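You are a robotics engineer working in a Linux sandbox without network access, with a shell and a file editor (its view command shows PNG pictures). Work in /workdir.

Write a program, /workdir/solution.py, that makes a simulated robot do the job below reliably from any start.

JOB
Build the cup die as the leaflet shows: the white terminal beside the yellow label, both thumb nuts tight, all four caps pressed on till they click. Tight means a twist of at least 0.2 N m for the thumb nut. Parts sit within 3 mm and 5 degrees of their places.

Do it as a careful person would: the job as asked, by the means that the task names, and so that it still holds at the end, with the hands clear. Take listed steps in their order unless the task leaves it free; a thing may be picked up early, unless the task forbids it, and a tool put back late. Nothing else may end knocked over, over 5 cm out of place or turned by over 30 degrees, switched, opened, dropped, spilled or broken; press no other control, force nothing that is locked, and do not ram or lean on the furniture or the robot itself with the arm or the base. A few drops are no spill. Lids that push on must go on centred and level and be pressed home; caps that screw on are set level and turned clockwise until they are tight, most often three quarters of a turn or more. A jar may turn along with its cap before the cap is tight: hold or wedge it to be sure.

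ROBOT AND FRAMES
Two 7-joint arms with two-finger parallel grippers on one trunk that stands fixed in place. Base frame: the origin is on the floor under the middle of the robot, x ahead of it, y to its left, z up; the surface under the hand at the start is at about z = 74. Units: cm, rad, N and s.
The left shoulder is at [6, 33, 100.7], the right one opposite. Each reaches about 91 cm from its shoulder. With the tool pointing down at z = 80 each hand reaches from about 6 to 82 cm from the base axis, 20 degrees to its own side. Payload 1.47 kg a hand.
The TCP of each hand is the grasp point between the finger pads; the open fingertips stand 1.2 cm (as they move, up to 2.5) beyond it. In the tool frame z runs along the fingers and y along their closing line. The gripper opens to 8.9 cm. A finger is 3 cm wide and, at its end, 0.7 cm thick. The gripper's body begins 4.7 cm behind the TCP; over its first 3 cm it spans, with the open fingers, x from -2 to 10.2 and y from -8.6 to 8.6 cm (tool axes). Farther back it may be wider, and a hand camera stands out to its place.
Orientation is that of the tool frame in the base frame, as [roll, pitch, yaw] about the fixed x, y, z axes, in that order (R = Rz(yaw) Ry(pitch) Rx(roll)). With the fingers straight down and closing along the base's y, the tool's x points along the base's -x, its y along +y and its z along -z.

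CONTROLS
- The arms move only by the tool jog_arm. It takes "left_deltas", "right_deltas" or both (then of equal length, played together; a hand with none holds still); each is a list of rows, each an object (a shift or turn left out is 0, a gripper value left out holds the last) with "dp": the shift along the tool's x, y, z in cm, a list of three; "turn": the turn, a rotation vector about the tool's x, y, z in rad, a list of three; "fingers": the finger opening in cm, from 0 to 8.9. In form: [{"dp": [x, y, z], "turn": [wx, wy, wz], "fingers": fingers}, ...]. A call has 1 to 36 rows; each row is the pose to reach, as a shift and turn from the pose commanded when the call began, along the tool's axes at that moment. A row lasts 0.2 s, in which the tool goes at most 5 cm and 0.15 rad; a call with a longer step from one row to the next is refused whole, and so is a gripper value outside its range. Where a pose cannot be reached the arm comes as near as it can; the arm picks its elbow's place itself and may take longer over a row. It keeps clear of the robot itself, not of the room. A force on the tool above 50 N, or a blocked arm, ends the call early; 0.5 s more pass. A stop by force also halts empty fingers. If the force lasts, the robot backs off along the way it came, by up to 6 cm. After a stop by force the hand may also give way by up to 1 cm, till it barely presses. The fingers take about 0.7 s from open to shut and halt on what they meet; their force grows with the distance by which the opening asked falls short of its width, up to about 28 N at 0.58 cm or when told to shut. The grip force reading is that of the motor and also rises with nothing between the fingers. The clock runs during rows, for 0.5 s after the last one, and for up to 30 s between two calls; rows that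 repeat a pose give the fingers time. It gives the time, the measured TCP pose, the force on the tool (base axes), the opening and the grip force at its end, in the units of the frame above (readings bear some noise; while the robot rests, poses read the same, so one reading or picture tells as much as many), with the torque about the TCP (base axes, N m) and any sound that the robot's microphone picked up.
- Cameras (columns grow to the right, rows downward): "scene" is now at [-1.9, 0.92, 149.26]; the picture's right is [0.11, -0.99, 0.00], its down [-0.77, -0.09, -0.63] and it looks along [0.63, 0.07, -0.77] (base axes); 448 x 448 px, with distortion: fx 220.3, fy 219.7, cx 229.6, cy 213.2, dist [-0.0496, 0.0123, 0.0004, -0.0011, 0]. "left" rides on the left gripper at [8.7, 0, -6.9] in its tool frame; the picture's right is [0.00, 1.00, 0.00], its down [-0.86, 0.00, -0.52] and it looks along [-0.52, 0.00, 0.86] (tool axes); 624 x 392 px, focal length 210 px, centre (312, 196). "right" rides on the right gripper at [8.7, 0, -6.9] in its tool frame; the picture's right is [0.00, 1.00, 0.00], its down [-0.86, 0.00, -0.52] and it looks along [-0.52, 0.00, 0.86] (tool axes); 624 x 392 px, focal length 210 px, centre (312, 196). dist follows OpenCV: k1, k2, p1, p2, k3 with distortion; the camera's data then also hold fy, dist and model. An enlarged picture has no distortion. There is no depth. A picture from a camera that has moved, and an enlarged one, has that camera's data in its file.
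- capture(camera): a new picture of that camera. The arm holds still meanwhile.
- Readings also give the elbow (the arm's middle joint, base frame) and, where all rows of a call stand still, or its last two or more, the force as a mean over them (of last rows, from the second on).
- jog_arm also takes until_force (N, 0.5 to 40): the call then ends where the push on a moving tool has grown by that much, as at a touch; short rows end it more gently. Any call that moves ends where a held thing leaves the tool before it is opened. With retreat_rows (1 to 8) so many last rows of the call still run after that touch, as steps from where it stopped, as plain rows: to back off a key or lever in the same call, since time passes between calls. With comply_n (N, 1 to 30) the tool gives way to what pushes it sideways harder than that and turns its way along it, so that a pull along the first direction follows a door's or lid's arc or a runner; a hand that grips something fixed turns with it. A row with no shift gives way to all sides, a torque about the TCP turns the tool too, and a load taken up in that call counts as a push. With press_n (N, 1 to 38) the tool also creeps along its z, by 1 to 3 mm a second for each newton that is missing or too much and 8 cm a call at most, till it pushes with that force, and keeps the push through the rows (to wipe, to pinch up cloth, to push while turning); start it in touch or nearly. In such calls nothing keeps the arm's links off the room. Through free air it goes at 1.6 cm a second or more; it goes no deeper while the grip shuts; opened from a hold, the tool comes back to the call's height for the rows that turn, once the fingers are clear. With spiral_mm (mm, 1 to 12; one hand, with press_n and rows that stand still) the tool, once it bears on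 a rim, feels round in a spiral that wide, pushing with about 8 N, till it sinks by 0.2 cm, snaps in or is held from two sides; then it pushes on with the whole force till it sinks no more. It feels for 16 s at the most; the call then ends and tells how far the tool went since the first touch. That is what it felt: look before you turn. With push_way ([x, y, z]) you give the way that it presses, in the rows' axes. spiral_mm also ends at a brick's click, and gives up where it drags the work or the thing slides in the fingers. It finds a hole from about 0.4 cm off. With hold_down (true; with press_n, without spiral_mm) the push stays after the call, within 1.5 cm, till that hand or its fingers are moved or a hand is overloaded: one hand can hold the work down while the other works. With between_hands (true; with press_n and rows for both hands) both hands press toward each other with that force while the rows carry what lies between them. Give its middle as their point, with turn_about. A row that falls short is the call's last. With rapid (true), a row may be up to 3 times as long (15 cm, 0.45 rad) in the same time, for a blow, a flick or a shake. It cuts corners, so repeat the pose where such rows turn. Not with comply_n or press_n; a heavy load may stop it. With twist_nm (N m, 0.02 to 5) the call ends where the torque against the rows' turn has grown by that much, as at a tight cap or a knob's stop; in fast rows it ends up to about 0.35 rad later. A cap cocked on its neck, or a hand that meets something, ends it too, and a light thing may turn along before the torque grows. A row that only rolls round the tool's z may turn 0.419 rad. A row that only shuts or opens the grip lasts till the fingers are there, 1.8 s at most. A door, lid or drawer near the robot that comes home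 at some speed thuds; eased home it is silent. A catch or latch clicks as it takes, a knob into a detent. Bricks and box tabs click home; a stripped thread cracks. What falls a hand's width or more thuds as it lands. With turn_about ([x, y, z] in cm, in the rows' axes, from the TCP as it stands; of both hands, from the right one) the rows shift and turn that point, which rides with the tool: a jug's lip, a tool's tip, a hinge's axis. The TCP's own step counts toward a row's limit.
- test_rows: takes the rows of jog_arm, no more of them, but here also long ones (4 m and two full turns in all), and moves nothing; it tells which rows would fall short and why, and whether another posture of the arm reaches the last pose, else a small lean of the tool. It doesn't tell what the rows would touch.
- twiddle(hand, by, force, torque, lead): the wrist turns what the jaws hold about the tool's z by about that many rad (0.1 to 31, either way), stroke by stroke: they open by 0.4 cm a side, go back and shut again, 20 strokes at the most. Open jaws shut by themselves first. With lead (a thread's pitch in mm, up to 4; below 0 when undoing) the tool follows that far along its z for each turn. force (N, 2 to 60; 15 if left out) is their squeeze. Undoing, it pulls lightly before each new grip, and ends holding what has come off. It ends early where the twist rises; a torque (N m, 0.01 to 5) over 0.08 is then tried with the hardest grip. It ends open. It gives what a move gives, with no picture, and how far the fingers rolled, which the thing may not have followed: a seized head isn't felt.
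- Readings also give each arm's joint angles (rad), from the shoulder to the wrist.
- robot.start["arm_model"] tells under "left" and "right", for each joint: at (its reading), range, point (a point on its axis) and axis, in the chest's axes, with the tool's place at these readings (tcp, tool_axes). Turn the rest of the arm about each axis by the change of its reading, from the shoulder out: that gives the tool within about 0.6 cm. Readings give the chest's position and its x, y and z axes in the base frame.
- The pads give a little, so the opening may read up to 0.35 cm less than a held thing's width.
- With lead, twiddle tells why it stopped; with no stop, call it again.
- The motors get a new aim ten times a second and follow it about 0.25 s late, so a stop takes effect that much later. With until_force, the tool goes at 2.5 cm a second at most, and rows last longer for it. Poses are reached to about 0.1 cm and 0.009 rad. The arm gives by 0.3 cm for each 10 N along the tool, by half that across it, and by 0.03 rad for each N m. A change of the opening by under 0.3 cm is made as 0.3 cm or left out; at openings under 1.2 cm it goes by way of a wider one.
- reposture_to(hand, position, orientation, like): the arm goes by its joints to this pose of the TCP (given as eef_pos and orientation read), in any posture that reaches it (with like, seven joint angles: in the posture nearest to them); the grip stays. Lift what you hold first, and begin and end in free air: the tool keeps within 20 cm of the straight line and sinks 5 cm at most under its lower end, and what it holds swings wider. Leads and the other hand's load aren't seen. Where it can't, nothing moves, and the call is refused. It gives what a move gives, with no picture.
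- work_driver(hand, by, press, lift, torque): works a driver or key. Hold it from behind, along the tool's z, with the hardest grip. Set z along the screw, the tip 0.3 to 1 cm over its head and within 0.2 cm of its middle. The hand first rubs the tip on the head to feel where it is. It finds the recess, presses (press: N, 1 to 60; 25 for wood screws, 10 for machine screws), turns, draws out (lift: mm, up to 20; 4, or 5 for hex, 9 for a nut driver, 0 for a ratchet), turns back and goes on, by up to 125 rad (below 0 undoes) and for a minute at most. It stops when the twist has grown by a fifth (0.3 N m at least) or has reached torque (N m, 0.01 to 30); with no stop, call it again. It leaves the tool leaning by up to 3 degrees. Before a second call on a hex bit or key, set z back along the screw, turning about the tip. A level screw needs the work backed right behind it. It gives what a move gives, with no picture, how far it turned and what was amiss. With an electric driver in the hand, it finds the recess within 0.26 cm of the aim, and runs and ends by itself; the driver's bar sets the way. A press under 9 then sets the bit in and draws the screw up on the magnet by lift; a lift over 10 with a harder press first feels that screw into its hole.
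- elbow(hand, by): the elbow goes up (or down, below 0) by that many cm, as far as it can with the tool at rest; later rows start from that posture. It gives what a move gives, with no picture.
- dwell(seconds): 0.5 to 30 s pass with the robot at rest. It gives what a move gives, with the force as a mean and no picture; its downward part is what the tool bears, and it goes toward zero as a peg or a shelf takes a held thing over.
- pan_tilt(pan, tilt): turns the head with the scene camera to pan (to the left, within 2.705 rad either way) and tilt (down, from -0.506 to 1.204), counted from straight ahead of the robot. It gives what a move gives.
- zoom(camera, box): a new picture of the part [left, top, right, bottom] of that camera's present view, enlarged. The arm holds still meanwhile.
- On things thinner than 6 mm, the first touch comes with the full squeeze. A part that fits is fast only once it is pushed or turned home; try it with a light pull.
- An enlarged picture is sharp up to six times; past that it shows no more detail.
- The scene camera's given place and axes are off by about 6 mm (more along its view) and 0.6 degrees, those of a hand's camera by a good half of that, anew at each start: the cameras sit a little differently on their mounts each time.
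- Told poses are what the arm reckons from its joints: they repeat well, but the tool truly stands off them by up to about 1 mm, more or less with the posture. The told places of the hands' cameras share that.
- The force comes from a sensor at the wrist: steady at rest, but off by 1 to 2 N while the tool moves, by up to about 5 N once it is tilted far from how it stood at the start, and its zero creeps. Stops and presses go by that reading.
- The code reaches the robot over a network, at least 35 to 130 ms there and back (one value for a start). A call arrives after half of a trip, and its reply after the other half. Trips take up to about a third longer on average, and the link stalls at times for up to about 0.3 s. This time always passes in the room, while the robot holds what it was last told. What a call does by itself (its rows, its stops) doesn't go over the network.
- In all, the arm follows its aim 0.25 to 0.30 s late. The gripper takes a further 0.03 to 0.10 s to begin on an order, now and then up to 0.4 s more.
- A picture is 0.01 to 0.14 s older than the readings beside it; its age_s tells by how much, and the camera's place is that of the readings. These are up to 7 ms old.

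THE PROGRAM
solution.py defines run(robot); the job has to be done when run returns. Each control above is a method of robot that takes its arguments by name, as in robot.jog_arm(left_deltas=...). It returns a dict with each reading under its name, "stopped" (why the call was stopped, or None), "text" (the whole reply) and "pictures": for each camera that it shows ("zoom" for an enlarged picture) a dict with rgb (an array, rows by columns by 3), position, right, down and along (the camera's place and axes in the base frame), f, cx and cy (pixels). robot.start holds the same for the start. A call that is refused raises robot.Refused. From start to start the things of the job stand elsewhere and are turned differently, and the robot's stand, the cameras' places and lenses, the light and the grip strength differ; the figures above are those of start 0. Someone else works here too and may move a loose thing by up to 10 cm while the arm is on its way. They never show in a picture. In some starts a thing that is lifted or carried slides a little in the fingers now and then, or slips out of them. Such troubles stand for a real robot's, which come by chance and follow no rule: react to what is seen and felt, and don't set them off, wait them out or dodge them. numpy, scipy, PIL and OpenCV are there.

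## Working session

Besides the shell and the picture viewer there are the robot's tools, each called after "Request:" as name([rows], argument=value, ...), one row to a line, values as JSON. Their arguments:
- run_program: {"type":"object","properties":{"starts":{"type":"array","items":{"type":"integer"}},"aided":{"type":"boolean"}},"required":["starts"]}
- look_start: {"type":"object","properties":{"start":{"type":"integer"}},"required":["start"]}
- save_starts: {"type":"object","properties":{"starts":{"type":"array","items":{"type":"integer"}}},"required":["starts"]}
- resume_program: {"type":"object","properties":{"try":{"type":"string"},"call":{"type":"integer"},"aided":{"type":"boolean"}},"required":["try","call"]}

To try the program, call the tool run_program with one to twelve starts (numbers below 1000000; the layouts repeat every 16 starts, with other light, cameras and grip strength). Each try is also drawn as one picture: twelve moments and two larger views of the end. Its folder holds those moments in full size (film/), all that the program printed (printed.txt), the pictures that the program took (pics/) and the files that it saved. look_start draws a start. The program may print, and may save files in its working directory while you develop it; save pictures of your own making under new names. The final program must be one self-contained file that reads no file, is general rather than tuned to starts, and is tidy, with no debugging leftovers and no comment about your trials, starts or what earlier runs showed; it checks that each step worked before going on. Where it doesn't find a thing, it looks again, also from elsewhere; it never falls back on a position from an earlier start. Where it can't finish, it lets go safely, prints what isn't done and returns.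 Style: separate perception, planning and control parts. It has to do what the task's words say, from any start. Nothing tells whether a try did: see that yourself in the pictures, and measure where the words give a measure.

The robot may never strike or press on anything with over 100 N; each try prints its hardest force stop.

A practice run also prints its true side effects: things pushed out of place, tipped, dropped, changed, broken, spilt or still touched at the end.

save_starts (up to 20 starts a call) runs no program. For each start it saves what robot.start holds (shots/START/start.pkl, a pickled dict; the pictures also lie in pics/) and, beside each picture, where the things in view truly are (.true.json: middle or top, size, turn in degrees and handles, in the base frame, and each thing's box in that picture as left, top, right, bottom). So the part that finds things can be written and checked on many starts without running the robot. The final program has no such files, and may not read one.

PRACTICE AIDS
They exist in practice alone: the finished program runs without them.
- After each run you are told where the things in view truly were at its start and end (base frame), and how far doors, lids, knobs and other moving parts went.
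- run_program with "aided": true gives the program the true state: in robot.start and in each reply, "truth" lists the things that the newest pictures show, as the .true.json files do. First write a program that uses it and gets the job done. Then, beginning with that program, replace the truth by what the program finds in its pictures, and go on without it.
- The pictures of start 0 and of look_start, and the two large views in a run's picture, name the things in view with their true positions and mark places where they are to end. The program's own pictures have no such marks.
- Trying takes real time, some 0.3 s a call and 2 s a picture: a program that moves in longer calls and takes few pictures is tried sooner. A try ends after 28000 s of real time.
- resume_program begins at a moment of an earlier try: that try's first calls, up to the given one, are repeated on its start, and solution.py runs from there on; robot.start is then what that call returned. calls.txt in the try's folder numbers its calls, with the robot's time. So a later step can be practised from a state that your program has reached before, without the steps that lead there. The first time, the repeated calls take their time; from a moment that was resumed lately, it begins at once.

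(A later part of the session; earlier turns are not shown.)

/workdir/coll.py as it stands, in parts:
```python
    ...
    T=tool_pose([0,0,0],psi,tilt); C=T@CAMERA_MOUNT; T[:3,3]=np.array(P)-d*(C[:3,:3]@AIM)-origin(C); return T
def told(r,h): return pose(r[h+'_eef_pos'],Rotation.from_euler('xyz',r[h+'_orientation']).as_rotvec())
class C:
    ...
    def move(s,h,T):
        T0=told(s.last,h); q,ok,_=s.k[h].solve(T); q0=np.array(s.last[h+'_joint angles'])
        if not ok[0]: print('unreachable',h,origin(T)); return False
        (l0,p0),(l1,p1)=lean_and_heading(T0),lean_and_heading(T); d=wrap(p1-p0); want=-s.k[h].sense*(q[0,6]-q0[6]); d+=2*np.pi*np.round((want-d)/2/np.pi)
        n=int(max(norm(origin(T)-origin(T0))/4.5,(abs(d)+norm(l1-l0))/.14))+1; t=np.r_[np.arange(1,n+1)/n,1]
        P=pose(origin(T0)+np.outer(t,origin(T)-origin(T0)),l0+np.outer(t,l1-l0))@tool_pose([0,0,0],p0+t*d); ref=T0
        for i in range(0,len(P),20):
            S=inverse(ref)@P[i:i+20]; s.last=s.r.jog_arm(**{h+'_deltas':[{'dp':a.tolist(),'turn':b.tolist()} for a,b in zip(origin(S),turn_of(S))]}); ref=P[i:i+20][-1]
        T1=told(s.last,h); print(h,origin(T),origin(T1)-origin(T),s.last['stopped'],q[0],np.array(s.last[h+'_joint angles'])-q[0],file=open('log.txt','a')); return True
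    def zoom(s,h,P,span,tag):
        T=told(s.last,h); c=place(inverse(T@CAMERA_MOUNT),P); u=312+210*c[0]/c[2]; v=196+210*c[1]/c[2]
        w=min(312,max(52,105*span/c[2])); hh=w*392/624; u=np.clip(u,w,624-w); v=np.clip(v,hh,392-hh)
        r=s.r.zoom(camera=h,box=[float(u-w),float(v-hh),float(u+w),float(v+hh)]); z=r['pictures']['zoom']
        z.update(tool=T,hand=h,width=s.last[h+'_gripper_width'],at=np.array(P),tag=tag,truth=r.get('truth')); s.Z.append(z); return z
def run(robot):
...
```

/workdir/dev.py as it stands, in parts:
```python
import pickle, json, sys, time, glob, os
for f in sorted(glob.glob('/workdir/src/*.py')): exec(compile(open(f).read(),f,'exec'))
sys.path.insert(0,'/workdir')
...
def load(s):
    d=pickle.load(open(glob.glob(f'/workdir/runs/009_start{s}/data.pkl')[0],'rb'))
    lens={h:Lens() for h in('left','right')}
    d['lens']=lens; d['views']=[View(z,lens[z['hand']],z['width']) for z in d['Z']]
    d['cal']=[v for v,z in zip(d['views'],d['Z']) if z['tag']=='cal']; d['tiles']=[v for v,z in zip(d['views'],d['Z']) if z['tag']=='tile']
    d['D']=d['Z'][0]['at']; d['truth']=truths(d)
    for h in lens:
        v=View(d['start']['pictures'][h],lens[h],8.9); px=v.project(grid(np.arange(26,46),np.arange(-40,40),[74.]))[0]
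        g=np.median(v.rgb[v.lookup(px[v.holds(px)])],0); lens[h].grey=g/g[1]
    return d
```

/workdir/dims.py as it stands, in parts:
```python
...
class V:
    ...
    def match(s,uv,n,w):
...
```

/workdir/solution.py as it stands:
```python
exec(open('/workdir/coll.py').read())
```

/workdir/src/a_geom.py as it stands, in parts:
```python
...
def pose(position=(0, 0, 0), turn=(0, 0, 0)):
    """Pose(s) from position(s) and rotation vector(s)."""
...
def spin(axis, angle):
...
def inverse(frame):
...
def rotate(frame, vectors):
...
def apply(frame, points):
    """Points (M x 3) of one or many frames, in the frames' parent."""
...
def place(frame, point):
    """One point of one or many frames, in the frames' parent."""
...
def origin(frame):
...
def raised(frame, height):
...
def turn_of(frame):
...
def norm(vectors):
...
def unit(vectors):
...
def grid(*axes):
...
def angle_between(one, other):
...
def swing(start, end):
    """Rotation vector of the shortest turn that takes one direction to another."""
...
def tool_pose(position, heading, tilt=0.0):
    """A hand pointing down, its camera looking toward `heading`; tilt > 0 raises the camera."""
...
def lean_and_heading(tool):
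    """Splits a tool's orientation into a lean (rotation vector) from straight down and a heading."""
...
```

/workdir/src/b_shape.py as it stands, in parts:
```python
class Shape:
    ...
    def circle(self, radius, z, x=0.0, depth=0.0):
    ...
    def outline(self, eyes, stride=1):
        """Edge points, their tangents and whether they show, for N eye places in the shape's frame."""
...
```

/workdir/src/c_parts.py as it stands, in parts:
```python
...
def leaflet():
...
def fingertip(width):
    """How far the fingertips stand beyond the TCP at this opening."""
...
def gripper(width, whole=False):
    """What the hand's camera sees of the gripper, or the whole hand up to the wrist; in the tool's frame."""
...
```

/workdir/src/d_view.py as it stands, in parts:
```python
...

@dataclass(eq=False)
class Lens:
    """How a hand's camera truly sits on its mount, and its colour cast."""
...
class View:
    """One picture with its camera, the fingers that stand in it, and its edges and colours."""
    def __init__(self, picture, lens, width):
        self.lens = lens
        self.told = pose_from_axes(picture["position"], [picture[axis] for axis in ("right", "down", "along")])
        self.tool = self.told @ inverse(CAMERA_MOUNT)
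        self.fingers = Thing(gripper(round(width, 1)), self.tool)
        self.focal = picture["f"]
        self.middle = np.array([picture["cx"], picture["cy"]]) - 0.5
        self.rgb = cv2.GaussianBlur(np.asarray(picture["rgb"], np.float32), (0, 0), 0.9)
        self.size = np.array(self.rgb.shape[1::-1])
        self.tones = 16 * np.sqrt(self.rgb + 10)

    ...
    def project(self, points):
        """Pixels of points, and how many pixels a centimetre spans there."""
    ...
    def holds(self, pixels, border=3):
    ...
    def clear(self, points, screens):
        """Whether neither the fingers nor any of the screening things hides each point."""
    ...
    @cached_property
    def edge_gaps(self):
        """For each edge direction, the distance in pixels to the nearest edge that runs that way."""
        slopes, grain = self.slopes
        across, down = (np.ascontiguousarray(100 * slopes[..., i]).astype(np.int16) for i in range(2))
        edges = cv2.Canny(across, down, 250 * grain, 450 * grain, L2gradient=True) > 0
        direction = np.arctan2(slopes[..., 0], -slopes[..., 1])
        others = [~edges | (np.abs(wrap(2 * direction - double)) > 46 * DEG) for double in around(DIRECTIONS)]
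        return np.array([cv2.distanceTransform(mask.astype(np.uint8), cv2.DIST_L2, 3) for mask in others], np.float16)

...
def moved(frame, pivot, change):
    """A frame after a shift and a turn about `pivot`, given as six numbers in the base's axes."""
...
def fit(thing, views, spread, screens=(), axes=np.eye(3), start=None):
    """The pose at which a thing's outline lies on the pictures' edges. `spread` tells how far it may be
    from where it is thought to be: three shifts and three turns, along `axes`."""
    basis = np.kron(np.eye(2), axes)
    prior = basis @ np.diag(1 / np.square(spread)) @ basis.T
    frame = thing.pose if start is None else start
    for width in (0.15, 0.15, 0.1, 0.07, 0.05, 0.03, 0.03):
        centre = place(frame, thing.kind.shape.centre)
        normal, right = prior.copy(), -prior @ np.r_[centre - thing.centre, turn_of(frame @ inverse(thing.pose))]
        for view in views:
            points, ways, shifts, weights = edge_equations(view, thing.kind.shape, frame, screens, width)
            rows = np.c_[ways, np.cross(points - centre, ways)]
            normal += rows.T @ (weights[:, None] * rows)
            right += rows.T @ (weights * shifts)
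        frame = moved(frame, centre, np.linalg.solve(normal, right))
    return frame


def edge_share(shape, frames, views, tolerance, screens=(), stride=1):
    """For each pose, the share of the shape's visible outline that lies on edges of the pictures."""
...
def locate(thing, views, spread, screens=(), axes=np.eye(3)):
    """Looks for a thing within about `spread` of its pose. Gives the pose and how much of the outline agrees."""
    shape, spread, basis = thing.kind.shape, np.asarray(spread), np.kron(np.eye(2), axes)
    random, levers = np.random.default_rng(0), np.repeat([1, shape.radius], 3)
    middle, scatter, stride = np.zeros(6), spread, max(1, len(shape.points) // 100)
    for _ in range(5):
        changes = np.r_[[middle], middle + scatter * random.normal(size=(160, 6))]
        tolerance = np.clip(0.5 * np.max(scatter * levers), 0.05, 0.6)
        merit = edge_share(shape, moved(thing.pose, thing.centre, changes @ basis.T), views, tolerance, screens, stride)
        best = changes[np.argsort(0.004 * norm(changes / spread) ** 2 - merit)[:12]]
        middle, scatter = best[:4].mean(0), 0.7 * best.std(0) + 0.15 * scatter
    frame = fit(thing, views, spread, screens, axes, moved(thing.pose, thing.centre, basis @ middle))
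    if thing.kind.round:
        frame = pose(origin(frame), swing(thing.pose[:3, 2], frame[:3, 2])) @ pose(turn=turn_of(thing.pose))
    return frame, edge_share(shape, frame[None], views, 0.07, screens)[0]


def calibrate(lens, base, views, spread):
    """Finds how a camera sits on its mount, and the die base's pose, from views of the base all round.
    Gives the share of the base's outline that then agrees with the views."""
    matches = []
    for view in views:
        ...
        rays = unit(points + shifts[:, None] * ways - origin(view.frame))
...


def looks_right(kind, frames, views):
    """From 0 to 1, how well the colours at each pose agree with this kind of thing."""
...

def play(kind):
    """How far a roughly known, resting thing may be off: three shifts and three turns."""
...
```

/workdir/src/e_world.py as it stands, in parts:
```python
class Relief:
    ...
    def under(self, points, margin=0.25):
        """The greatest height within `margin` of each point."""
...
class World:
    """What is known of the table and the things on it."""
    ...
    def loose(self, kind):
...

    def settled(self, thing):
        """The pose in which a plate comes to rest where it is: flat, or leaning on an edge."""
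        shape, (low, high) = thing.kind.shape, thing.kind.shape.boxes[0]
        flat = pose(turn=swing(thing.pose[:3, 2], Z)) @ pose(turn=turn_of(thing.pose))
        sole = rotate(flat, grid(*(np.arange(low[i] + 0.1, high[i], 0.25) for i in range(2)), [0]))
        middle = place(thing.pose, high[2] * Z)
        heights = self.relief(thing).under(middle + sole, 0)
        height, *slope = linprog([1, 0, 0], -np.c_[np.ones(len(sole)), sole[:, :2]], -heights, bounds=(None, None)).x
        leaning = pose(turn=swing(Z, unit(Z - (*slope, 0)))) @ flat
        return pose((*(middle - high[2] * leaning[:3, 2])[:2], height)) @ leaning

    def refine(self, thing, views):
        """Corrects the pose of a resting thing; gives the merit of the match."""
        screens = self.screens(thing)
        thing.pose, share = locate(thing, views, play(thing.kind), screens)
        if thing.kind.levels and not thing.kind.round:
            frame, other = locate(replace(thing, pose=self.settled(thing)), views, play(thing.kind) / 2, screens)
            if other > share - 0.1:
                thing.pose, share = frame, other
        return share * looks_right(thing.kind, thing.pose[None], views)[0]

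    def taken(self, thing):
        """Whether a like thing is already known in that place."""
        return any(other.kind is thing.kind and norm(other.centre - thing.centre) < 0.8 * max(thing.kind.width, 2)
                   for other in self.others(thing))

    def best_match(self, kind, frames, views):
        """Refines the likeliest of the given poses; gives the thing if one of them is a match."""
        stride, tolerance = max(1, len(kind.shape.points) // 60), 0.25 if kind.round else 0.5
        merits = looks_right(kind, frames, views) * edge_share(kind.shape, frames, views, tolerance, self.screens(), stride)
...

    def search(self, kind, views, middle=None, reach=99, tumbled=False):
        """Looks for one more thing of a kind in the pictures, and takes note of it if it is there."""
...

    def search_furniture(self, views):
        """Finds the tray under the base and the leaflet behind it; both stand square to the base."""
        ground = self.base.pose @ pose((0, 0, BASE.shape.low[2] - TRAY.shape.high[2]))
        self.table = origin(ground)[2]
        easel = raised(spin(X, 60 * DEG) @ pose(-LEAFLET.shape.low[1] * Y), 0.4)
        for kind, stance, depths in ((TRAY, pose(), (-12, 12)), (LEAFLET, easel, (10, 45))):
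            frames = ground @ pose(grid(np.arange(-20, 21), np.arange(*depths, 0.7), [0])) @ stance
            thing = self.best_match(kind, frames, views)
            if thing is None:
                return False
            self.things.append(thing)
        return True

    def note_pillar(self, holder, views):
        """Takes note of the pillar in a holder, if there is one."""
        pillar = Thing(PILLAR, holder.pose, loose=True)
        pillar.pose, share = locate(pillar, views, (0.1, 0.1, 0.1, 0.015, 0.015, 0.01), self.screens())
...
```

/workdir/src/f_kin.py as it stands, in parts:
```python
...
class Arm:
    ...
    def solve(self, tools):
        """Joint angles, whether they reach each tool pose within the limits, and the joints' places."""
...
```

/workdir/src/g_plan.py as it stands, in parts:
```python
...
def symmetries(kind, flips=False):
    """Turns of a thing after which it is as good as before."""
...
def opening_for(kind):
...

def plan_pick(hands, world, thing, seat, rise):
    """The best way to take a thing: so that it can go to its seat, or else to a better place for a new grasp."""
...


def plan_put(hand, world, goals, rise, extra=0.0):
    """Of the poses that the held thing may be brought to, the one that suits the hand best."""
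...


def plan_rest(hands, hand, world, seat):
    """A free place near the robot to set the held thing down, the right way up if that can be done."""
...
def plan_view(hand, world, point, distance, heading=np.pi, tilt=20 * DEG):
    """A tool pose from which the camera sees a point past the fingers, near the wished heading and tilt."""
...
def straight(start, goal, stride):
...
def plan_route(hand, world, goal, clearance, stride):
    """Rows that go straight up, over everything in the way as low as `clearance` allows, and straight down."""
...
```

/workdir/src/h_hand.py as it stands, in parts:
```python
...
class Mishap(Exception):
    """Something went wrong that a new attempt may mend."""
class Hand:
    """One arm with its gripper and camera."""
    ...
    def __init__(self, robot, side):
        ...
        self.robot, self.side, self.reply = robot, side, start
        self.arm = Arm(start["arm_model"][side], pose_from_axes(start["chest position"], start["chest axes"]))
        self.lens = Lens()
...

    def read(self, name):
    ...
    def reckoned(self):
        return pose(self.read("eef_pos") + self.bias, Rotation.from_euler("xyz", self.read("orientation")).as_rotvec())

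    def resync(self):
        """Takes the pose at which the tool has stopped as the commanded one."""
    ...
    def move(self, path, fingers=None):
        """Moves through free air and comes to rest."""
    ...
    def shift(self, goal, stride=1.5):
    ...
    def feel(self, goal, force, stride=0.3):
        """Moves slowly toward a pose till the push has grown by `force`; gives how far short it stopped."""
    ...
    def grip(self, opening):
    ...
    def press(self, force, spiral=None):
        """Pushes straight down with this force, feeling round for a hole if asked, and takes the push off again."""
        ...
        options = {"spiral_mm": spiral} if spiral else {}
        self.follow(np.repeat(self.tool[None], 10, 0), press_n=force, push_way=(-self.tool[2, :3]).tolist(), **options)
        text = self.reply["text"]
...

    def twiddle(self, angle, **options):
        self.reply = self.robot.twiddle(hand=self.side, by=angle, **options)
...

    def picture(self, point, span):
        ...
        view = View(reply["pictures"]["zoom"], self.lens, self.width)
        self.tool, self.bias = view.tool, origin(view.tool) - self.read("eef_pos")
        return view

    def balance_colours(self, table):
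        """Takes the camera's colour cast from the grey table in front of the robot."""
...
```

View /workdir/v/a.png

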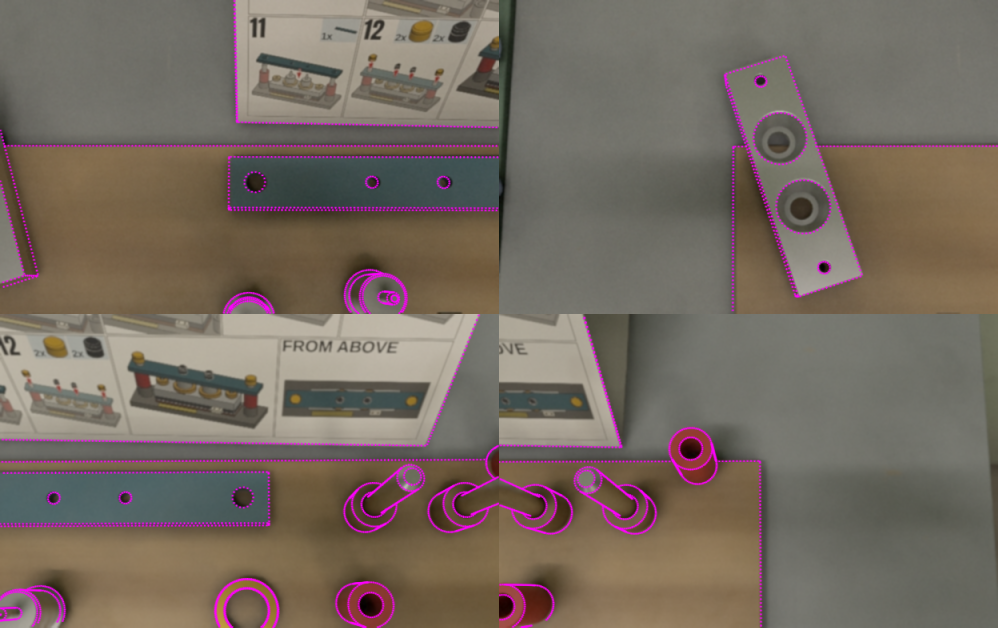

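```bash
cd /workdir && python - <<'E'
import re
s=open('src/e_world.py').read()
a=s.index('    def settled(self, thing):'); b=s.index('    def taken(self, thing):')
s=s[:a]+'''    def settled(self, thing):
        """The pose in which a thing comes to rest where it is. A plate may lean on an edge."""
        shape, axis, relief = thing.kind.shape, thing.pose[:3, 2], self.relief(thing)
        level = np.sign(axis[2]) * Z if abs(axis[2]) > 0.7 else unit(axis * (1, 1, 0))
        flat = moved(thing.pose, thing.centre, np.r_[0, 0, 0, swing(axis, level)])
        if thing.kind.round:
            return raised(flat, relief.under(thing.centre) - apply(flat, shape.points)[:, 2].min())
        low, high = shape.boxes[0]
        sole = rotate(flat, grid(*(np.arange(low[i] + 0.1, high[i], 0.25) for i in range(2)), [0]))
        middle = place(thing.pose, high[2] * Z)
        heights = relief.under(middle + sole, 0)
        height, *slope = linprog([1, 0, 0], -np.c_[np.ones(len(sole)), sole[:, :2]], -heights, bounds=(None, None)).x
        leaning = pose(turn=swing(Z, unit(Z - (*slope, 0)))) @ pose(turn=turn_of(flat))
        return pose((*(middle - high[2] * leaning[:3, 2])[:2], height)) @ leaning

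    def refine(self, thing, views):
        """Corrects the pose of a resting thing; gives the merit of the match."""
        kind, screens = thing.kind, self.screens(thing)
        thing.pose, share = locate(thing, views, play(kind), screens)
        if kind not in (BASE, TRAY, LEAFLET, PILLAR):
            rest = replace(thing, pose=self.settled(thing))
            if norm(rest.centre - thing.centre) < 1:
                frame = fit(rest, views, play(kind) * (1, 1, 0.05, 0.3, 0.3, 1), screens)
                other = edge_share(kind.shape, frame[None], views, 0.07, screens)[0]
                if other > share - 0.15:
                    thing.pose, share = frame, max(share, other)
        return share * looks_right(kind, thing.pose[None], views)[0]

'''+s[b:]
a=s.index('    def search_furniture'); b=s.index('    def note_pillar')
s=s[:a]+'''    def search_furniture(self, views):
        """Finds the tray under the base and the leaflet behind it; both stand square to the base."""
        self.table = origin(self.base.pose)[2] + BASE.shape.low[2] - TRAY.shape.high[2]
        ground = pose((*origin(self.base.pose)[:2], self.table), turn_of(self.base.pose)[2] * Z)
        easel = raised(spin(X, 60 * DEG) @ pose(-LEAFLET.shape.low[1] * Y), 0.4)
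        for kind, stance, depths in ((TRAY, pose(), (-12, 12)), (LEAFLET, easel, (10, 45))):
            frames = ground @ pose(grid(np.arange(-20, 21), np.arange(*depths, 0.7), [0])) @ stance
            thing = self.best_match(kind, frames, views)
            if thing is None:
                return False
            if kind is TRAY:
                thing.pose = pose((*origin(thing.pose)[:2], self.table), turn_of(thing.pose)[2] * Z)
            self.things.append(thing)
        return True

'''+s[b:]
open('src/e_world.py','w').write(s)

s=open('src/d_view.py').read()
old='''        frame = moved(frame, centre, np.linalg.solve(normal, right))
    return frame
'''
new='''        frame = moved(frame, centre, np.linalg.solve(normal, right))
    if thing.kind.round:
        frame = pose(origin(frame), swing(thing.pose[:3, 2], frame[:3, 2])) @ pose(turn=turn_of(thing.pose))
    return frame
'''
assert old in s; s=s.replace(old,new)
old='''    if thing.kind.round:
        frame = pose(origin(frame), swing(thing.pose[:3, 2], frame[:3, 2])) @ pose(turn=turn_of(thing.pose))
    return frame, edge_share'''
assert old in s; s=s.replace(old,'    return frame, edge_share')
open('src/d_view.py','w').write(s)

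s=open('src/h_hand.py').read()
old='''    def twiddle(self, angle'''
new='''    def reposture(self, goal):
        """Goes by the joints to a pose in free air, with the elbow straight up."""
        angles = Rotation.from_matrix(goal[:3, :3]).as_euler("xyz")
        self.reply = self.robot.reposture_to(hand=self.side, position=origin(goal).tolist(), orientation=angles.tolist(),
                                             like=self.arm.solve(goal)[0][0].tolist())
        self.tool = goal
        self.resync()

    def twiddle(self, angle'''
s=s.replace(old,new)
old='''        self.tool, self.bias = view.tool, origin(view.tool) - self.read("eef_pos")
'''
new=old+'''        if self.held:
            self.held.pose = self.tool @ self.hold
'''
s=s.replace(old,new)
open('src/h_hand.py','w').write(s)
E
cat > src/i_job.py <<'E'
class Job:
    """The whole job: a survey, then the leaflet's steps one by one, each of them checked."""

    OPEN = 8.9
    TILES = [(39, 14, 15), (58, 14, 20), (76, 14, 38), (76, 40, 38), (58, 40, 20), (39, 40, 15)]    # x, |y|, tilt
    ROUND = [(-125, -5, 31), (-65, 30, 28), (0, 10, 32), (65, 35, 25), (125, -5, 31)]       # turn, tilt, distance
    STOCK = [(PUNCH_PLATE, 1), (HEATER, 1), (INSULATOR, 1), (CAVITY, 1), (SPRING, 2), (RING, 2), (PUNCH, 2),
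             (HOLDER, 2), (NUT, 2), (PILLAR_CAP, 2), (PLUG, 2), (PUNCH_CAP, 2)]

    def __init__(self, robot):
        self.robot, self.world, self.steps = robot, World(), leaflet()
        self.hands = [Hand(robot, side) for side in ("left", "right")]

    # ---- getting about ----

    def park(self, hand):
        """Takes an empty hand up and out to its own side."""
        if hand.parked:
            return
        side, height = np.sign(hand.arm.shoulder[1]), self.world.table + 30
        if origin(hand.tool)[2] < height - 6:
            heading = lean_and_heading(hand.tool)[1]
            reach = origin(hand.tool) - hand.arm.shoulder
            spot = hand.arm.shoulder + reach * min(1, 55 / norm(reach[:2]))
            hand.move(plan_route(hand, self.world, tool_pose((*spot[:2], height - 4), heading), 9, 4.5))
        hand.reposture(tool_pose((30, 52 * side, height), -140 * DEG * side))
        hand.parked = True

    def travel(self, hand, goal, fingers=None):
        """Takes a hand to a pose, with the other one out of its way. A load is carried low and slowly."""
        for other in self.hands:
            if other is not hand:
                self.park(other)
        clearance, stride = (2, 2.5) if hand.held else (9, 4.5)
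        hand.move(plan_route(hand, self.world, goal, clearance, stride), fingers)

    def look(self, hand, point, distance, span, heading=np.pi, tilt=20 * DEG):
        tool = plan_view(hand, self.world, point, distance, heading, tilt)
        if tool is None:
            raise Mishap("no place to look from")
        self.travel(hand, tool, self.OPEN)
        return hand.picture(point, span)

    # ---- finding things ----

    def sweep(self, hand):
        """Pictures of the hand's half of the table."""
        side = np.sign(hand.arm.shoulder[1])
        return [self.look(hand, np.array([x, side * y, self.world.table + 1]), 38, 42, tilt=tilt * DEG)
                for x, y, tilt in self.TILES]

    def calibrate_camera(self, hand):
        base = self.world.base
        point, side = base.centre, np.sign(hand.arm.shoulder[1])
        toward = np.arctan2(*(hand.arm.shoulder - point)[1::-1])
        views = [self.look(hand, point, distance, 38, toward + side * turn * DEG, tilt * DEG)
                 for turn, tilt, distance in self.ROUND]
        calibrate(hand.lens, base, views, 0.9)
        if calibrate(hand.lens, base, views, 0.15) < 0.6:
            raise Mishap("the pictures of the die base don't agree")

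    def survey(self):
        world = self.world
        for hand in self.hands:
            hand.balance_colours(world.table)
        views = [view for hand in self.hands for view in self.sweep(hand)]
        for view in sorted(views, key=lambda view: norm(origin(view.frame)[:2] - (65, 0))):
            world.base = world.base or world.search(BASE, [view])
        if world.base is None:
            raise Mishap("the die base wasn't found")
        world.base.pose = pose(origin(world.base.pose), turn_of(world.base.pose)[2] * Z)
        for hand in reversed(self.hands):
            self.calibrate_camera(hand)
        if not world.search_furniture(views):
            raise Mishap("the tray or the leaflet wasn't found")
        for kind, count in self.STOCK:
            for _ in range(count):
                thing = world.search(kind, views, tumbled=kind is SPRING)
                if thing and kind is HOLDER:
                    world.note_pillar(thing, views)

    def hunt(self, kind, hand=None, near=None):
        """Finds a part that isn't where it was thought to be: first close by, then all over the table."""
        if hand:
            span = 36 + 2.4 * kind.shape.high[0]
            for heading, tumbled in ((np.pi, False), (np.pi / 2, True), (-np.pi / 2, True)):
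                views = [self.look(hand, near, 36, span, heading, 30 * DEG)]
                if self.world.search(kind, views, near, 13, tumbled):
                    return
        views = [view for each in self.hands for view in self.sweep(each)]
        if not self.world.search(kind, views, tumbled=True):
            raise Mishap(f"no {kind.name} was found")

    # ---- taking parts ----

    def seat(self, step):
        return self.world.base.pose @ pose((step.x, 0, step.z))

    def take(self, step):
        """Takes hold of a part for this step; gives the plan, or None if the part wasn't where it had been."""
        kind, world, seat = step.kind, self.world, self.seat(step)
        if not world.loose(kind):
            self.hunt(kind)
        thing = min(world.loose(kind), key=lambda thing: norm(thing.centre - origin(seat)))
        pick = plan_pick(self.hands, world, thing, seat, step.entry - step.z + 2.5)
        if pick is None:
            raise Mishap(f"the {kind.name} is out of reach")
        hand, planned, hold = pick.hand, replace(thing), inverse(pick.tool) @ thing.pose
        top = apply(thing.pose, kind.shape.points)[:, 2].max() - place(pick.tool, fingertip(kind.width) * Z)[2]
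        for height, opening in ((top + 4, self.OPEN), (top + 0.5, opening_for(kind))):
            above = raised(thing.pose @ inverse(hold), height)
            if opening == self.OPEN:
                self.travel(hand, above, opening)
            else:
                hand.move(straight(hand.tool, above, 1.5), opening)
            view = hand.picture(thing.centre, 4 + 3.5 * kind.shape.radius)
            if world.refine(thing, [view]) < world.SURE:
                world.things.remove(thing)
                self.hunt(kind, hand, planned.centre)
                return None
            if norm(thing.centre - planned.centre) > 0.7:
                return None
        goal = thing.pose @ inverse(hold)
        hand.shift(raised(goal, top + 0.4))
        if hand.feel(goal, 5, 0.5) > 0.4:
            raise Mishap(f"the fingers met something on their way down to the {kind.name}")
        hand.grip(0)
        if abs(hand.width - kind.width + 0.15) > 0.35:
            raise Mishap(f"the fingers didn't close on the {kind.name}")
        hand.held, hand.hold = thing, centred(inverse(hand.tool) @ thing.pose, kind)
        return pick

    def check_hold(self, hand, view):
        """Measures how the held thing sits in the fingers; gives by how much it has moved in them."""
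        thing, before = hand.held, hand.hold
        screens, axes = self.world.screens(thing), hand.tool[:3, :3]
        tries = [locate(thing, [view], spread, screens, axes) for spread in SLIDES]
        thing.pose, share = max(tries, key=lambda found: found[1])
        if share < self.world.SURE:
            raise Mishap(f"the {thing.kind.name} isn't in the fingers as it was")
        hand.hold = inverse(hand.tool) @ thing.pose
        return norm(apply(hand.hold, thing.kind.shape.points) - apply(before, thing.kind.shape.points)).max()

    def let_go(self, hand):
        thing = hand.held
        thing.pose, hand.held = hand.tool @ hand.hold, None
        hand.grip(thing.kind.width + 0.8)

    def set_down(self, hand, goal):
        self.travel(hand, raised(goal @ inverse(hand.hold), 1))
        hand.feel(raised(hand.tool, -1.5), 4)
        self.let_go(hand)

    def fetch(self, step):
        """Gets a part into a hand, held so that it can go straight to its place."""
        for _ in range(6):
            pick = self.take(step)
            if pick and pick.direct:
                return pick.hand
            if pick:
                rest = plan_rest(self.hands, pick.hand, self.world, self.seat(step))
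                if rest is None:
                    raise Mishap("there is no place to set the part down")
                self.set_down(pick.hand, rest)
        raise Mishap(f"no good hold on the {step.kind.name}")

    # ---- putting parts in ----

    def sight_seat(self, step, view, held):
        """The step's seat, corrected by where the picture shows the thing that guides the part."""
        world, seat = self.world, self.seat(step)
        if step.guide is BASE:
            guide, nominal = world.base, world.base.pose
        else:
            earlier = min((each for each in self.steps if each.kind is step.guide), key=lambda each: abs(each.x - step.x))
            guide, nominal = earlier.part, self.seat(earlier)
        lean = 0.015 if step.guide.round else 0.001
        frame, share = locate(replace(guide, pose=nominal), [view], (0.15, 0.15, 0.02, lean, lean, 0.006), world.screens(guide))
        if share < world.SURE:
            raise Mishap(f"the {step.guide.name} isn't where it should be")
        return frame @ inverse(nominal) @ seat

    def line_up(self, hand, step):
        """Brings the held part just over its way in; gives the pose at which it will be home."""
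        kind, depth = step.kind, step.entry - step.z
        for _ in range(3):
            goal = plan_put(hand, self.world, self.seat(step) @ symmetries(kind), depth + 2.5)
            if goal is None:
                break
            aside = np.zeros(3) if kind.round else -5 * goal[:3, 1] * np.sign(goal[:3, 1] @ (origin(goal) - hand.arm.shoulder))
            self.travel(hand, pose(aside + (depth + 2.2) * Z) @ goal @ inverse(hand.hold))
            middle = (hand.tool @ hand.hold @ pose(kind.shape.centre))[:3, 3]
            view = hand.picture((middle + origin(goal) + depth * Z) / 2, 9 + 5 * kind.shape.radius)
            if self.check_hold(hand, view) > 0.6:
                continue
            goal = self.sight_seat(step, view, hand.held) @ inverse(self.seat(step)) @ goal
            for _ in range(3):
                hand.shift(goal @ pose((depth + 0.4) * Z) @ inverse(hand.hold))
                view = hand.picture(place(hand.tool @ hand.hold, kind.shape.centre), 4 + 5 * kind.shape.radius)
                if self.check_hold(hand, view) < 0.15:
                    return goal
        raise Mishap(f"the {kind.name} can't be lined up")

    def insert(self, hand, step):
        goal = self.line_up(hand, step)
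        home = goal @ inverse(hand.hold)
        hand.shift(goal @ pose((step.entry - step.z + 0.3) * Z) @ inverse(hand.hold))
        short = hand.feel(goal @ pose(-0.4 * Z) @ inverse(hand.hold), 6, 0.4) - 0.4
        print("short", short)
        if step.kind in (NUT, PILLAR_CAP, PUNCH_CAP):
            raise SystemExit
        if short > 0.25:
            hand.press(12, 3)
            if origin(hand.tool)[2] - origin(home)[2] > 0.25:
                raise Mishap(f"the {step.kind.name} doesn't go in")
        step.part = hand.held
        step.part.loose = False
        self.let_go(hand)

    def verify(self, hand, step):
        part = step.part
        top = origin(self.world.base.pose)[2] + max(step.entry, step.z + part.kind.shape.high[2])
        hand.shift(raised(hand.tool, top + 3 - place(hand.tool, fingertip(hand.width) * Z)[2]))
        view = hand.picture(part.centre, 6 + 5 * part.kind.shape.radius)
        part.pose, share = locate(part, [view], (0.15, 0.15, 0.15, 0.01, 0.01, 0.01), self.world.screens(part))
        print("verify", share, origin(inverse(self.seat(step)) @ part.pose))

    def do(self, step):
        hand = self.fetch(step)
        self.insert(hand, step)
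        self.verify(hand, step)

    def build(self):
        if self.world.base is None:
            self.survey()
        for step in self.steps:
            if step.part is None:
                self.do(step)


def run(robot):
    Job(robot).build()
E
python - <<'E'
s=open('/workdir/src/g_plan.py').read()
s=s.replace('''@dataclass
class Pick:''','''def centred(hold, kind):
    """A thing's pose in the tool's frame once the fingers have squared it up and taken it to the middle."""
    if kind.round:
        turn = swing(hold[:3, 2], unit(hold[:3, 2] * (1, 0, 1)))
    else:
        turn = swing(hold[:3, 1], np.sign(hold[1, 1]) * Y)
    hold = moved(hold, fingertip(kind.width) * Z, np.r_[0, 0, 0, turn])
    return pose(-hold[1, 3] * Y) @ hold


@dataclass
class Pick:''')
open('/workdir/src/g_plan.py','w').write(s)
s=open('/workdir/src/d_view.py').read()
s=s.replace('''def play(kind):''','''# How far a held thing may have slid in the fingers, along the tool's axes: little, or much.
SLIDES = [(0.1, 0.03, 0.03, 0.004, 0.015, 0.004), (0.5, 0.03, 0.4, 0.004, 0.1, 0.004)]


def play(kind):''')
open('/workdir/src/d_view.py','w').write(s)
E
cat > hooks.py <<'E'
# dev only: logging, overlays, checkpoints. exec'd after src/*.py
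import pickle, sys, time, os, glob, re, traceback, builtins
LOG=open('log.txt','a',buffering=1)
np.set_printoptions(precision=2,suppress=True,linewidth=200)
T0=time.time()
def log(*a): builtins.print(*a,file=LOG)
def print(*a): log('PRINT',*a)
KINDS={k.name:k for k in list(globals().values()) if isinstance(k,Kind)}
DEV=dict(n=0,view=None,job=None,truth={})
def draw(v,things,screens=(),scale=1.0,col=(255,0,255)):
    im=cv2.resize((255*(v.rgb[...,::-1]/255)**.75).astype('u1'),None,fx=scale,fy=scale,interpolation=cv2.INTER_CUBIC)
    for t in things:
        px,sc=v.project(t.centre)
        if not v.holds(px,-t.kind.shape.radius*sc): continue
        P,Tn,ok=t.kind.shape.outline(place(inverse(t.pose),origin(v.frame))[None]); P=apply(t.pose,P[0][ok[0]]); P=P[v.clear(P,[s for s in screens if s is not t])]
        uv=v.project(P)[0]
        for u in uv[v.holds(uv,0)]: cv2.circle(im,tuple(int(x) for x in ((u+.5)*scale-.5)*16),14,col,-1,cv2.LINE_AA,4)
    return im
def flush():
    if DEV['view'] is None: return
    n,v,extra=DEV['view']; DEV['view']=None; W=DEV['job'].world
    os.makedirs('o',exist_ok=True); im=draw(v,W.things,W.screens())
    cv2.putText(im,str(n),(5,20),0,.7,(0,255,0),2); cv2.imwrite('o/%03d.jpg'%n,im)
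class Proxy:
    def __init__(s,r): s.r=r; s.start=r.start; s.Refused=r.Refused; s.note(r.start)
    def note(s,rep):
        tr=rep.get('truth')
        if tr: DEV['truth']=tr['things'] if isinstance(tr,dict) else tr
    def __getattr__(s,name):
        def call(**k):
            flush(); DEV['n']+=1
            rep=getattr(s.r,name)(**k); s.note(rep)
            h=k.get('hand') or k.get('camera') or ('left' if 'left_deltas' in k else 'right')
            rows=k.get(h+'_deltas'); opt={a:b for a,b in k.items() if a not in('hand','camera','box','position','orientation','like','push_way') and not a.endswith('_deltas')}
            line='%d %s %s'%(DEV['n'],name,h[0])+(' %dr'%len(rows) if rows else '')+(' f=%.1f'%rows[-1]['fingers'] if rows and 'fingers' in rows[-1] else '')+(' %s'%opt if opt else '')
            if h+'_eef_pos' in rep:
                line+=' t=%.0f p%s F%s w%.2f g%.0f j3=%.1f j7=%.1f'%(rep['time'],np.array(rep[h+'_eef_pos']),np.round(rep[h+'_force'],1),rep[h+'_gripper_width'],rep[h+'_finger_force'],rep[h+'_joint angles'][2],rep[h+'_joint angles'][6])
                if rep['stopped']: line+=' STOP '+str(rep['stopped'])
                rest=[l for l in rep['text'].split('\n') if l.strip() and not re.match(r'(time|left_|right_|chest|head pan|truth)',l)]
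                if rest: line+=' | '+' / '.join(rest)[:400]
                other=[a for a in rep if not re.match(r'(time|left_|right_|chest|head pan|truth|text|stopped|pictures)',a)]
                if other: line+=' keys %s'%{a:rep[a] for a in other}
            log(line); return rep
        return call
_picture=Hand.picture
def picture(self,point,span):
    before=self.tool; v=_picture(self,point,span); DEV['view']=(DEV['n'],v,None); d=inverse(before)@v.tool
    if norm(origin(d))>.12 or norm(turn_of(d))>.008: log('   tool off',origin(d),(turn_of(d)*1000).round(0))
    if os.environ.get('KEEP') or KEEP: keep('o/%03d.pkl'%DEV['n'],dict(job=DEV['job'],view=v,hand=self))
    return v
Hand.picture=picture
def terr(kind,frame):
    c=place(frame,kind.shape.centre); tr=[x for x in DEV['truth'] if x['name']==kind.name and norm(c-x['centre'])<2]
    return ' truth_err %s'%(c-tr[0]['centre']) if tr else ''
def wrapm(cls,name,after):
    f=getattr(cls,name)
    def g(self,*a,**k):
        t=time.time(); r=f(self,*a,**k); after(self,r,time.time()-t,*a,**k); return r
    setattr(cls,name,g)
def wrapf(name,after):
    f=globals()[name]
    def g(*a,**k):
        t=time.time(); r=f(*a,**k); after(r,time.time()-t,*a,**k); return r
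    globals()[name]=g
def caller(d=3): return sys._getframe(d).f_code.co_name
def lh(T):
    l,h=lean_and_heading(T); return 'p%s head %.0f tilt %.0f'%(origin(T),h/DEG,np.arcsin(T[2,0])/DEG)
def a_locate(r,dt,thing,views,spread,screens=(),axes=np.eye(3)):
    c=caller()
    if c in('refine','calibrate'): return
    log('   locate[%s] %s share %.2f d%s turn%s%s'%(c,thing.kind.name,r[1],(place(r[0],thing.kind.shape.centre)-thing.centre)@axes,(turn_of(r[0]@inverse(thing.pose))@axes/DEG).round(1),terr(thing.kind,r[0])))
wrapf('locate',a_locate)
wrapm(World,'refine',lambda s,r,dt,t,v: caller()!='best_match' and log('   refine %s merit %.2f at %s lean %.1f%s'%(t.kind.name,r,t.centre,angle_between(t.pose[:3,2],Z)/DEG,terr(t.kind,t.pose))))
wrapm(World,'search',lambda s,r,dt,kind,*a,**k: log('   search %s %s %.1fs'%(kind.name,r and '%s lean %.0f%s'%(r.centre,angle_between(r.pose[:3,2],Z)/DEG,terr(kind,r.pose)),dt)))
wrapf('calibrate',lambda r,dt,lens,base,*a: log('   calibrate %.2f'%r,origin(base.pose),origin(lens.error)))
wrapf('plan_pick',lambda r,dt,hands,w,t,*a: log('   plan_pick %s %.1fs'%(r and '%s cost %.1f direct %s %s hold %s'%(r.hand.side,r.cost,r.direct,lh(r.tool),origin(inverse(r.tool)@t.pose)),dt)))
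wrapf('plan_put',lambda r,dt,h,*a: log('   plan_put %s %.1fs'%(r is not None and lh(r@inverse(h.hold)),dt)))
class P(pickle.Pickler):
    def persistent_id(s,o):
        if isinstance(o,Kind): return ('kind',o.name) if o.name in KINDS else ('gripper',2*float(o.shape.boxes[4][0][1]))
        if isinstance(o,Proxy): return ('robot',0)
        if isinstance(o,type) and o.__name__ in MINE: return ('class',o.__name__)
    def reducer_override(s,o):
        if isinstance(o,View):
            return (object.__new__,(View,),{k:(v.astype('f2') if k in('rgb',) else v) for k,v in o.__dict__.items() if k not in('slopes','edge_gaps','shades','tones')})
        return NotImplemented
MINE={k for k,v in list(globals().items()) if isinstance(v,type) and v.__module__==Job.__module__}
def _setstate(s,d): s.__dict__.update(d); s.rgb=s.rgb.astype('f4'); s.tones=16*np.sqrt(s.rgb+10)
View.__setstate__=_setstate
def keep(path,obj):
    os.makedirs(os.path.dirname(path),exist_ok=True)
    rep=[(h,h.reply) for h in DEV['job'].hands]
    for h,r in rep: h.reply={k:v for k,v in r.items() if k not in('pictures','truth','arm_model')}
    with open(path,'wb') as f: P(f).dump(obj)
def restore(path,robot=None):
    class U(pickle.Unpickler):
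        def persistent_load(s,i): return KINDS[i[1]] if i[0]=='kind' else gripper(round(i[1],1)) if i[0]=='gripper' else robot if i[0]=='robot' else globals()[i[1]]
    return U(open(path,'rb')).load()
def checkpoint(name):
    flush(); log('=== %s (checkpoint %d, real %.0fs)'%(name,DEV['n'],time.time()-T0)); keep('ck/%03d.pkl'%DEV['n'],DEV['job'])
_do=Job.do
def do(self,step):
    checkpoint(step.name); return _do(self,step)
Job.do=do
def dev_run(robot,resume=None,body=None):
    robot=Proxy(robot)
    if resume:
        DEV['n']=int(os.path.basename(resume)[:-4]); job=restore(resume,robot)
        fresh=leaflet()
        for a,b in zip(job.steps,fresh): a.__dict__.update({k:v for k,v in b.__dict__.items() if k in('x','z','guide','entry') or k not in a.__dict__})
    else: job=Job(robot)
    DEV['job']=job
    try: (body or Job.build)(job)
    except BaseException as e:
        log(traceback.format_exc()); builtins.print('EXC',repr(e)[:200])
    checkpoint('end')
E
cat > mk.py <<'E'
"""mk.py [resume_checkpoint|-] [body.py] [keep] -> writes the dev solution.py (a frozen copy of src + hooks)"""
import sys,glob
ck=sys.argv[1] if len(sys.argv)>1 and sys.argv[1]!='-' else None
body=sys.argv[2] if len(sys.argv)>2 and sys.argv[2]!='-' else None
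src='\n\n'.join(open(f).read().strip('\n')+'\n' for f in sorted(glob.glob('/workdir/src/*.py')))
out='import os\nos.environ["OMP_NUM_THREADS"]="1"\n'+src+'\nKEEP=%r\n'%(len(sys.argv)>3)+open('/workdir/hooks.py').read()+(open(body).read() if body else '\nbody=None\n')
out+='\ndef run(robot): dev_run(robot,%r,body)\n'%(ck and glob.glob('/workdir/runs/'+ck.split('/')[0]+'*')[0]+'/ck/%03d.pkl'%int(ck.split('/')[1]))
open('/workdir/solution.py','w').write(out)
E
cat > off.py <<'E'
# offline: from off import *  (src + hooks, log to stdout)
import glob,os,sys
os.environ["OMP_NUM_THREADS"]="1"
for f in sorted(glob.glob('/workdir/src/*.py')): exec(compile(open(f).read(),f,'exec'))
KEEP=False
exec(open('/workdir/hooks.py').read().replace("open('log.txt','a',buffering=1)","sys.stdout").replace("def print(*a): log('PRINT',*a)",""))
from mont import mont
def R(n): return glob.glob('/workdir/runs/%03d_*'%n if isinstance(n,int) else '/workdir/runs/'+n+'*')[0]
E
python mk.py - - keep && python -c "import off"
```

```text
(no output)
```

Request:
run_program(starts=[0], aided=true)

```text
start 0: the program ran to its end; ended at 352 s after 164 calls; force stops 0; side effects: none; picture: runs/010_start0/film.png
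truly, at the start (base frame, cm): insulating plate middle [40.0, 31.1, 75.1], turned -17.0 degrees; heater plate middle [59.4, 36.0, 75.8], turned -90.0 degrees; cavity block middle [68.7, 46.0, 76.3], turned 79.0 degrees; punch plate middle [74.5, 8.0, 75.8], turned -90.0 degrees; ejector plug middle [43.1, -7.2, 75.0], turned 165.0 degrees; cup punch middle [64.8, 22.4, 78.7], turned 134.0 degrees; draw ring middle [65.5, 3.5, 75.7], turned -90.0 degrees; guide pillar middle [73.5, -14.5, 80.7], turned -90.0 degrees; rubber spring middle [66.0, -13.5, 77.5], turned -90.0 degrees; ejector plug middle [49.5, -17.0, 76.2], turned -90.0 degrees; cup punch middle [65.5, 11.5, 78.7], turned -90.0 degrees; draw ring middle [65.5, -4.7, 75.7], turned -90.0 degrees; guide pillar middle [73.5, -21.5, 80.7], turned -90.0 degrees; rubber spring middle [75.9, -26.3, 77.5], turned -176.0 degrees; thumb nut middle [49.5, -22.5, 76.0], turned 90.0 degrees; punch cap middle [60.0, -9.6, 76.0], turned 60.0 degrees
truly, at the end (base frame, cm): insulating plate middle [53.4, 8.1, 77.2], turned -90.0 degrees; heater plate middle [52.8, 8.0, 78.2], turned -90.0 degrees; cavity block middle [68.7, 46.0, 76.3], turned 79.0 degrees; punch plate middle [74.5, 8.0, 75.8], turned -90.0 degrees; ejector plug middle [53.5, 10.8, 78.9], turned 166.0 degrees; cup punch middle [64.8, 22.4, 78.7], turned 134.0 degrees; draw ring middle [65.5, 3.5, 75.7], turned -90.0 degrees; rubber spring middle [66.0, -13.5, 77.5], turned -90.0 degrees; ejector plug middle [48.0, -14.0, 76.2], turned -91.0 degrees; cup punch middle [65.5, 11.5, 78.7], turned -90.0 degrees; draw ring middle [65.5, -4.7, 75.7], turned -90.0 degrees; guide pillar middle [73.5, -21.5, 80.7], turned -90.0 degrees; rubber spring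 middle [75.9, -26.3, 77.5], turned -176.0 degrees; thumb nut middle [49.5, -22.5, 76.0], turned 90.0 degrees; punch cap middle [60.0, -9.6, 76.0], turned 60.0 degrees; pillar cap middle [57.5, -22.0, 76.0], turned 90.0 degrees
EXC Mishap('no good hold on the ejector plug')
```

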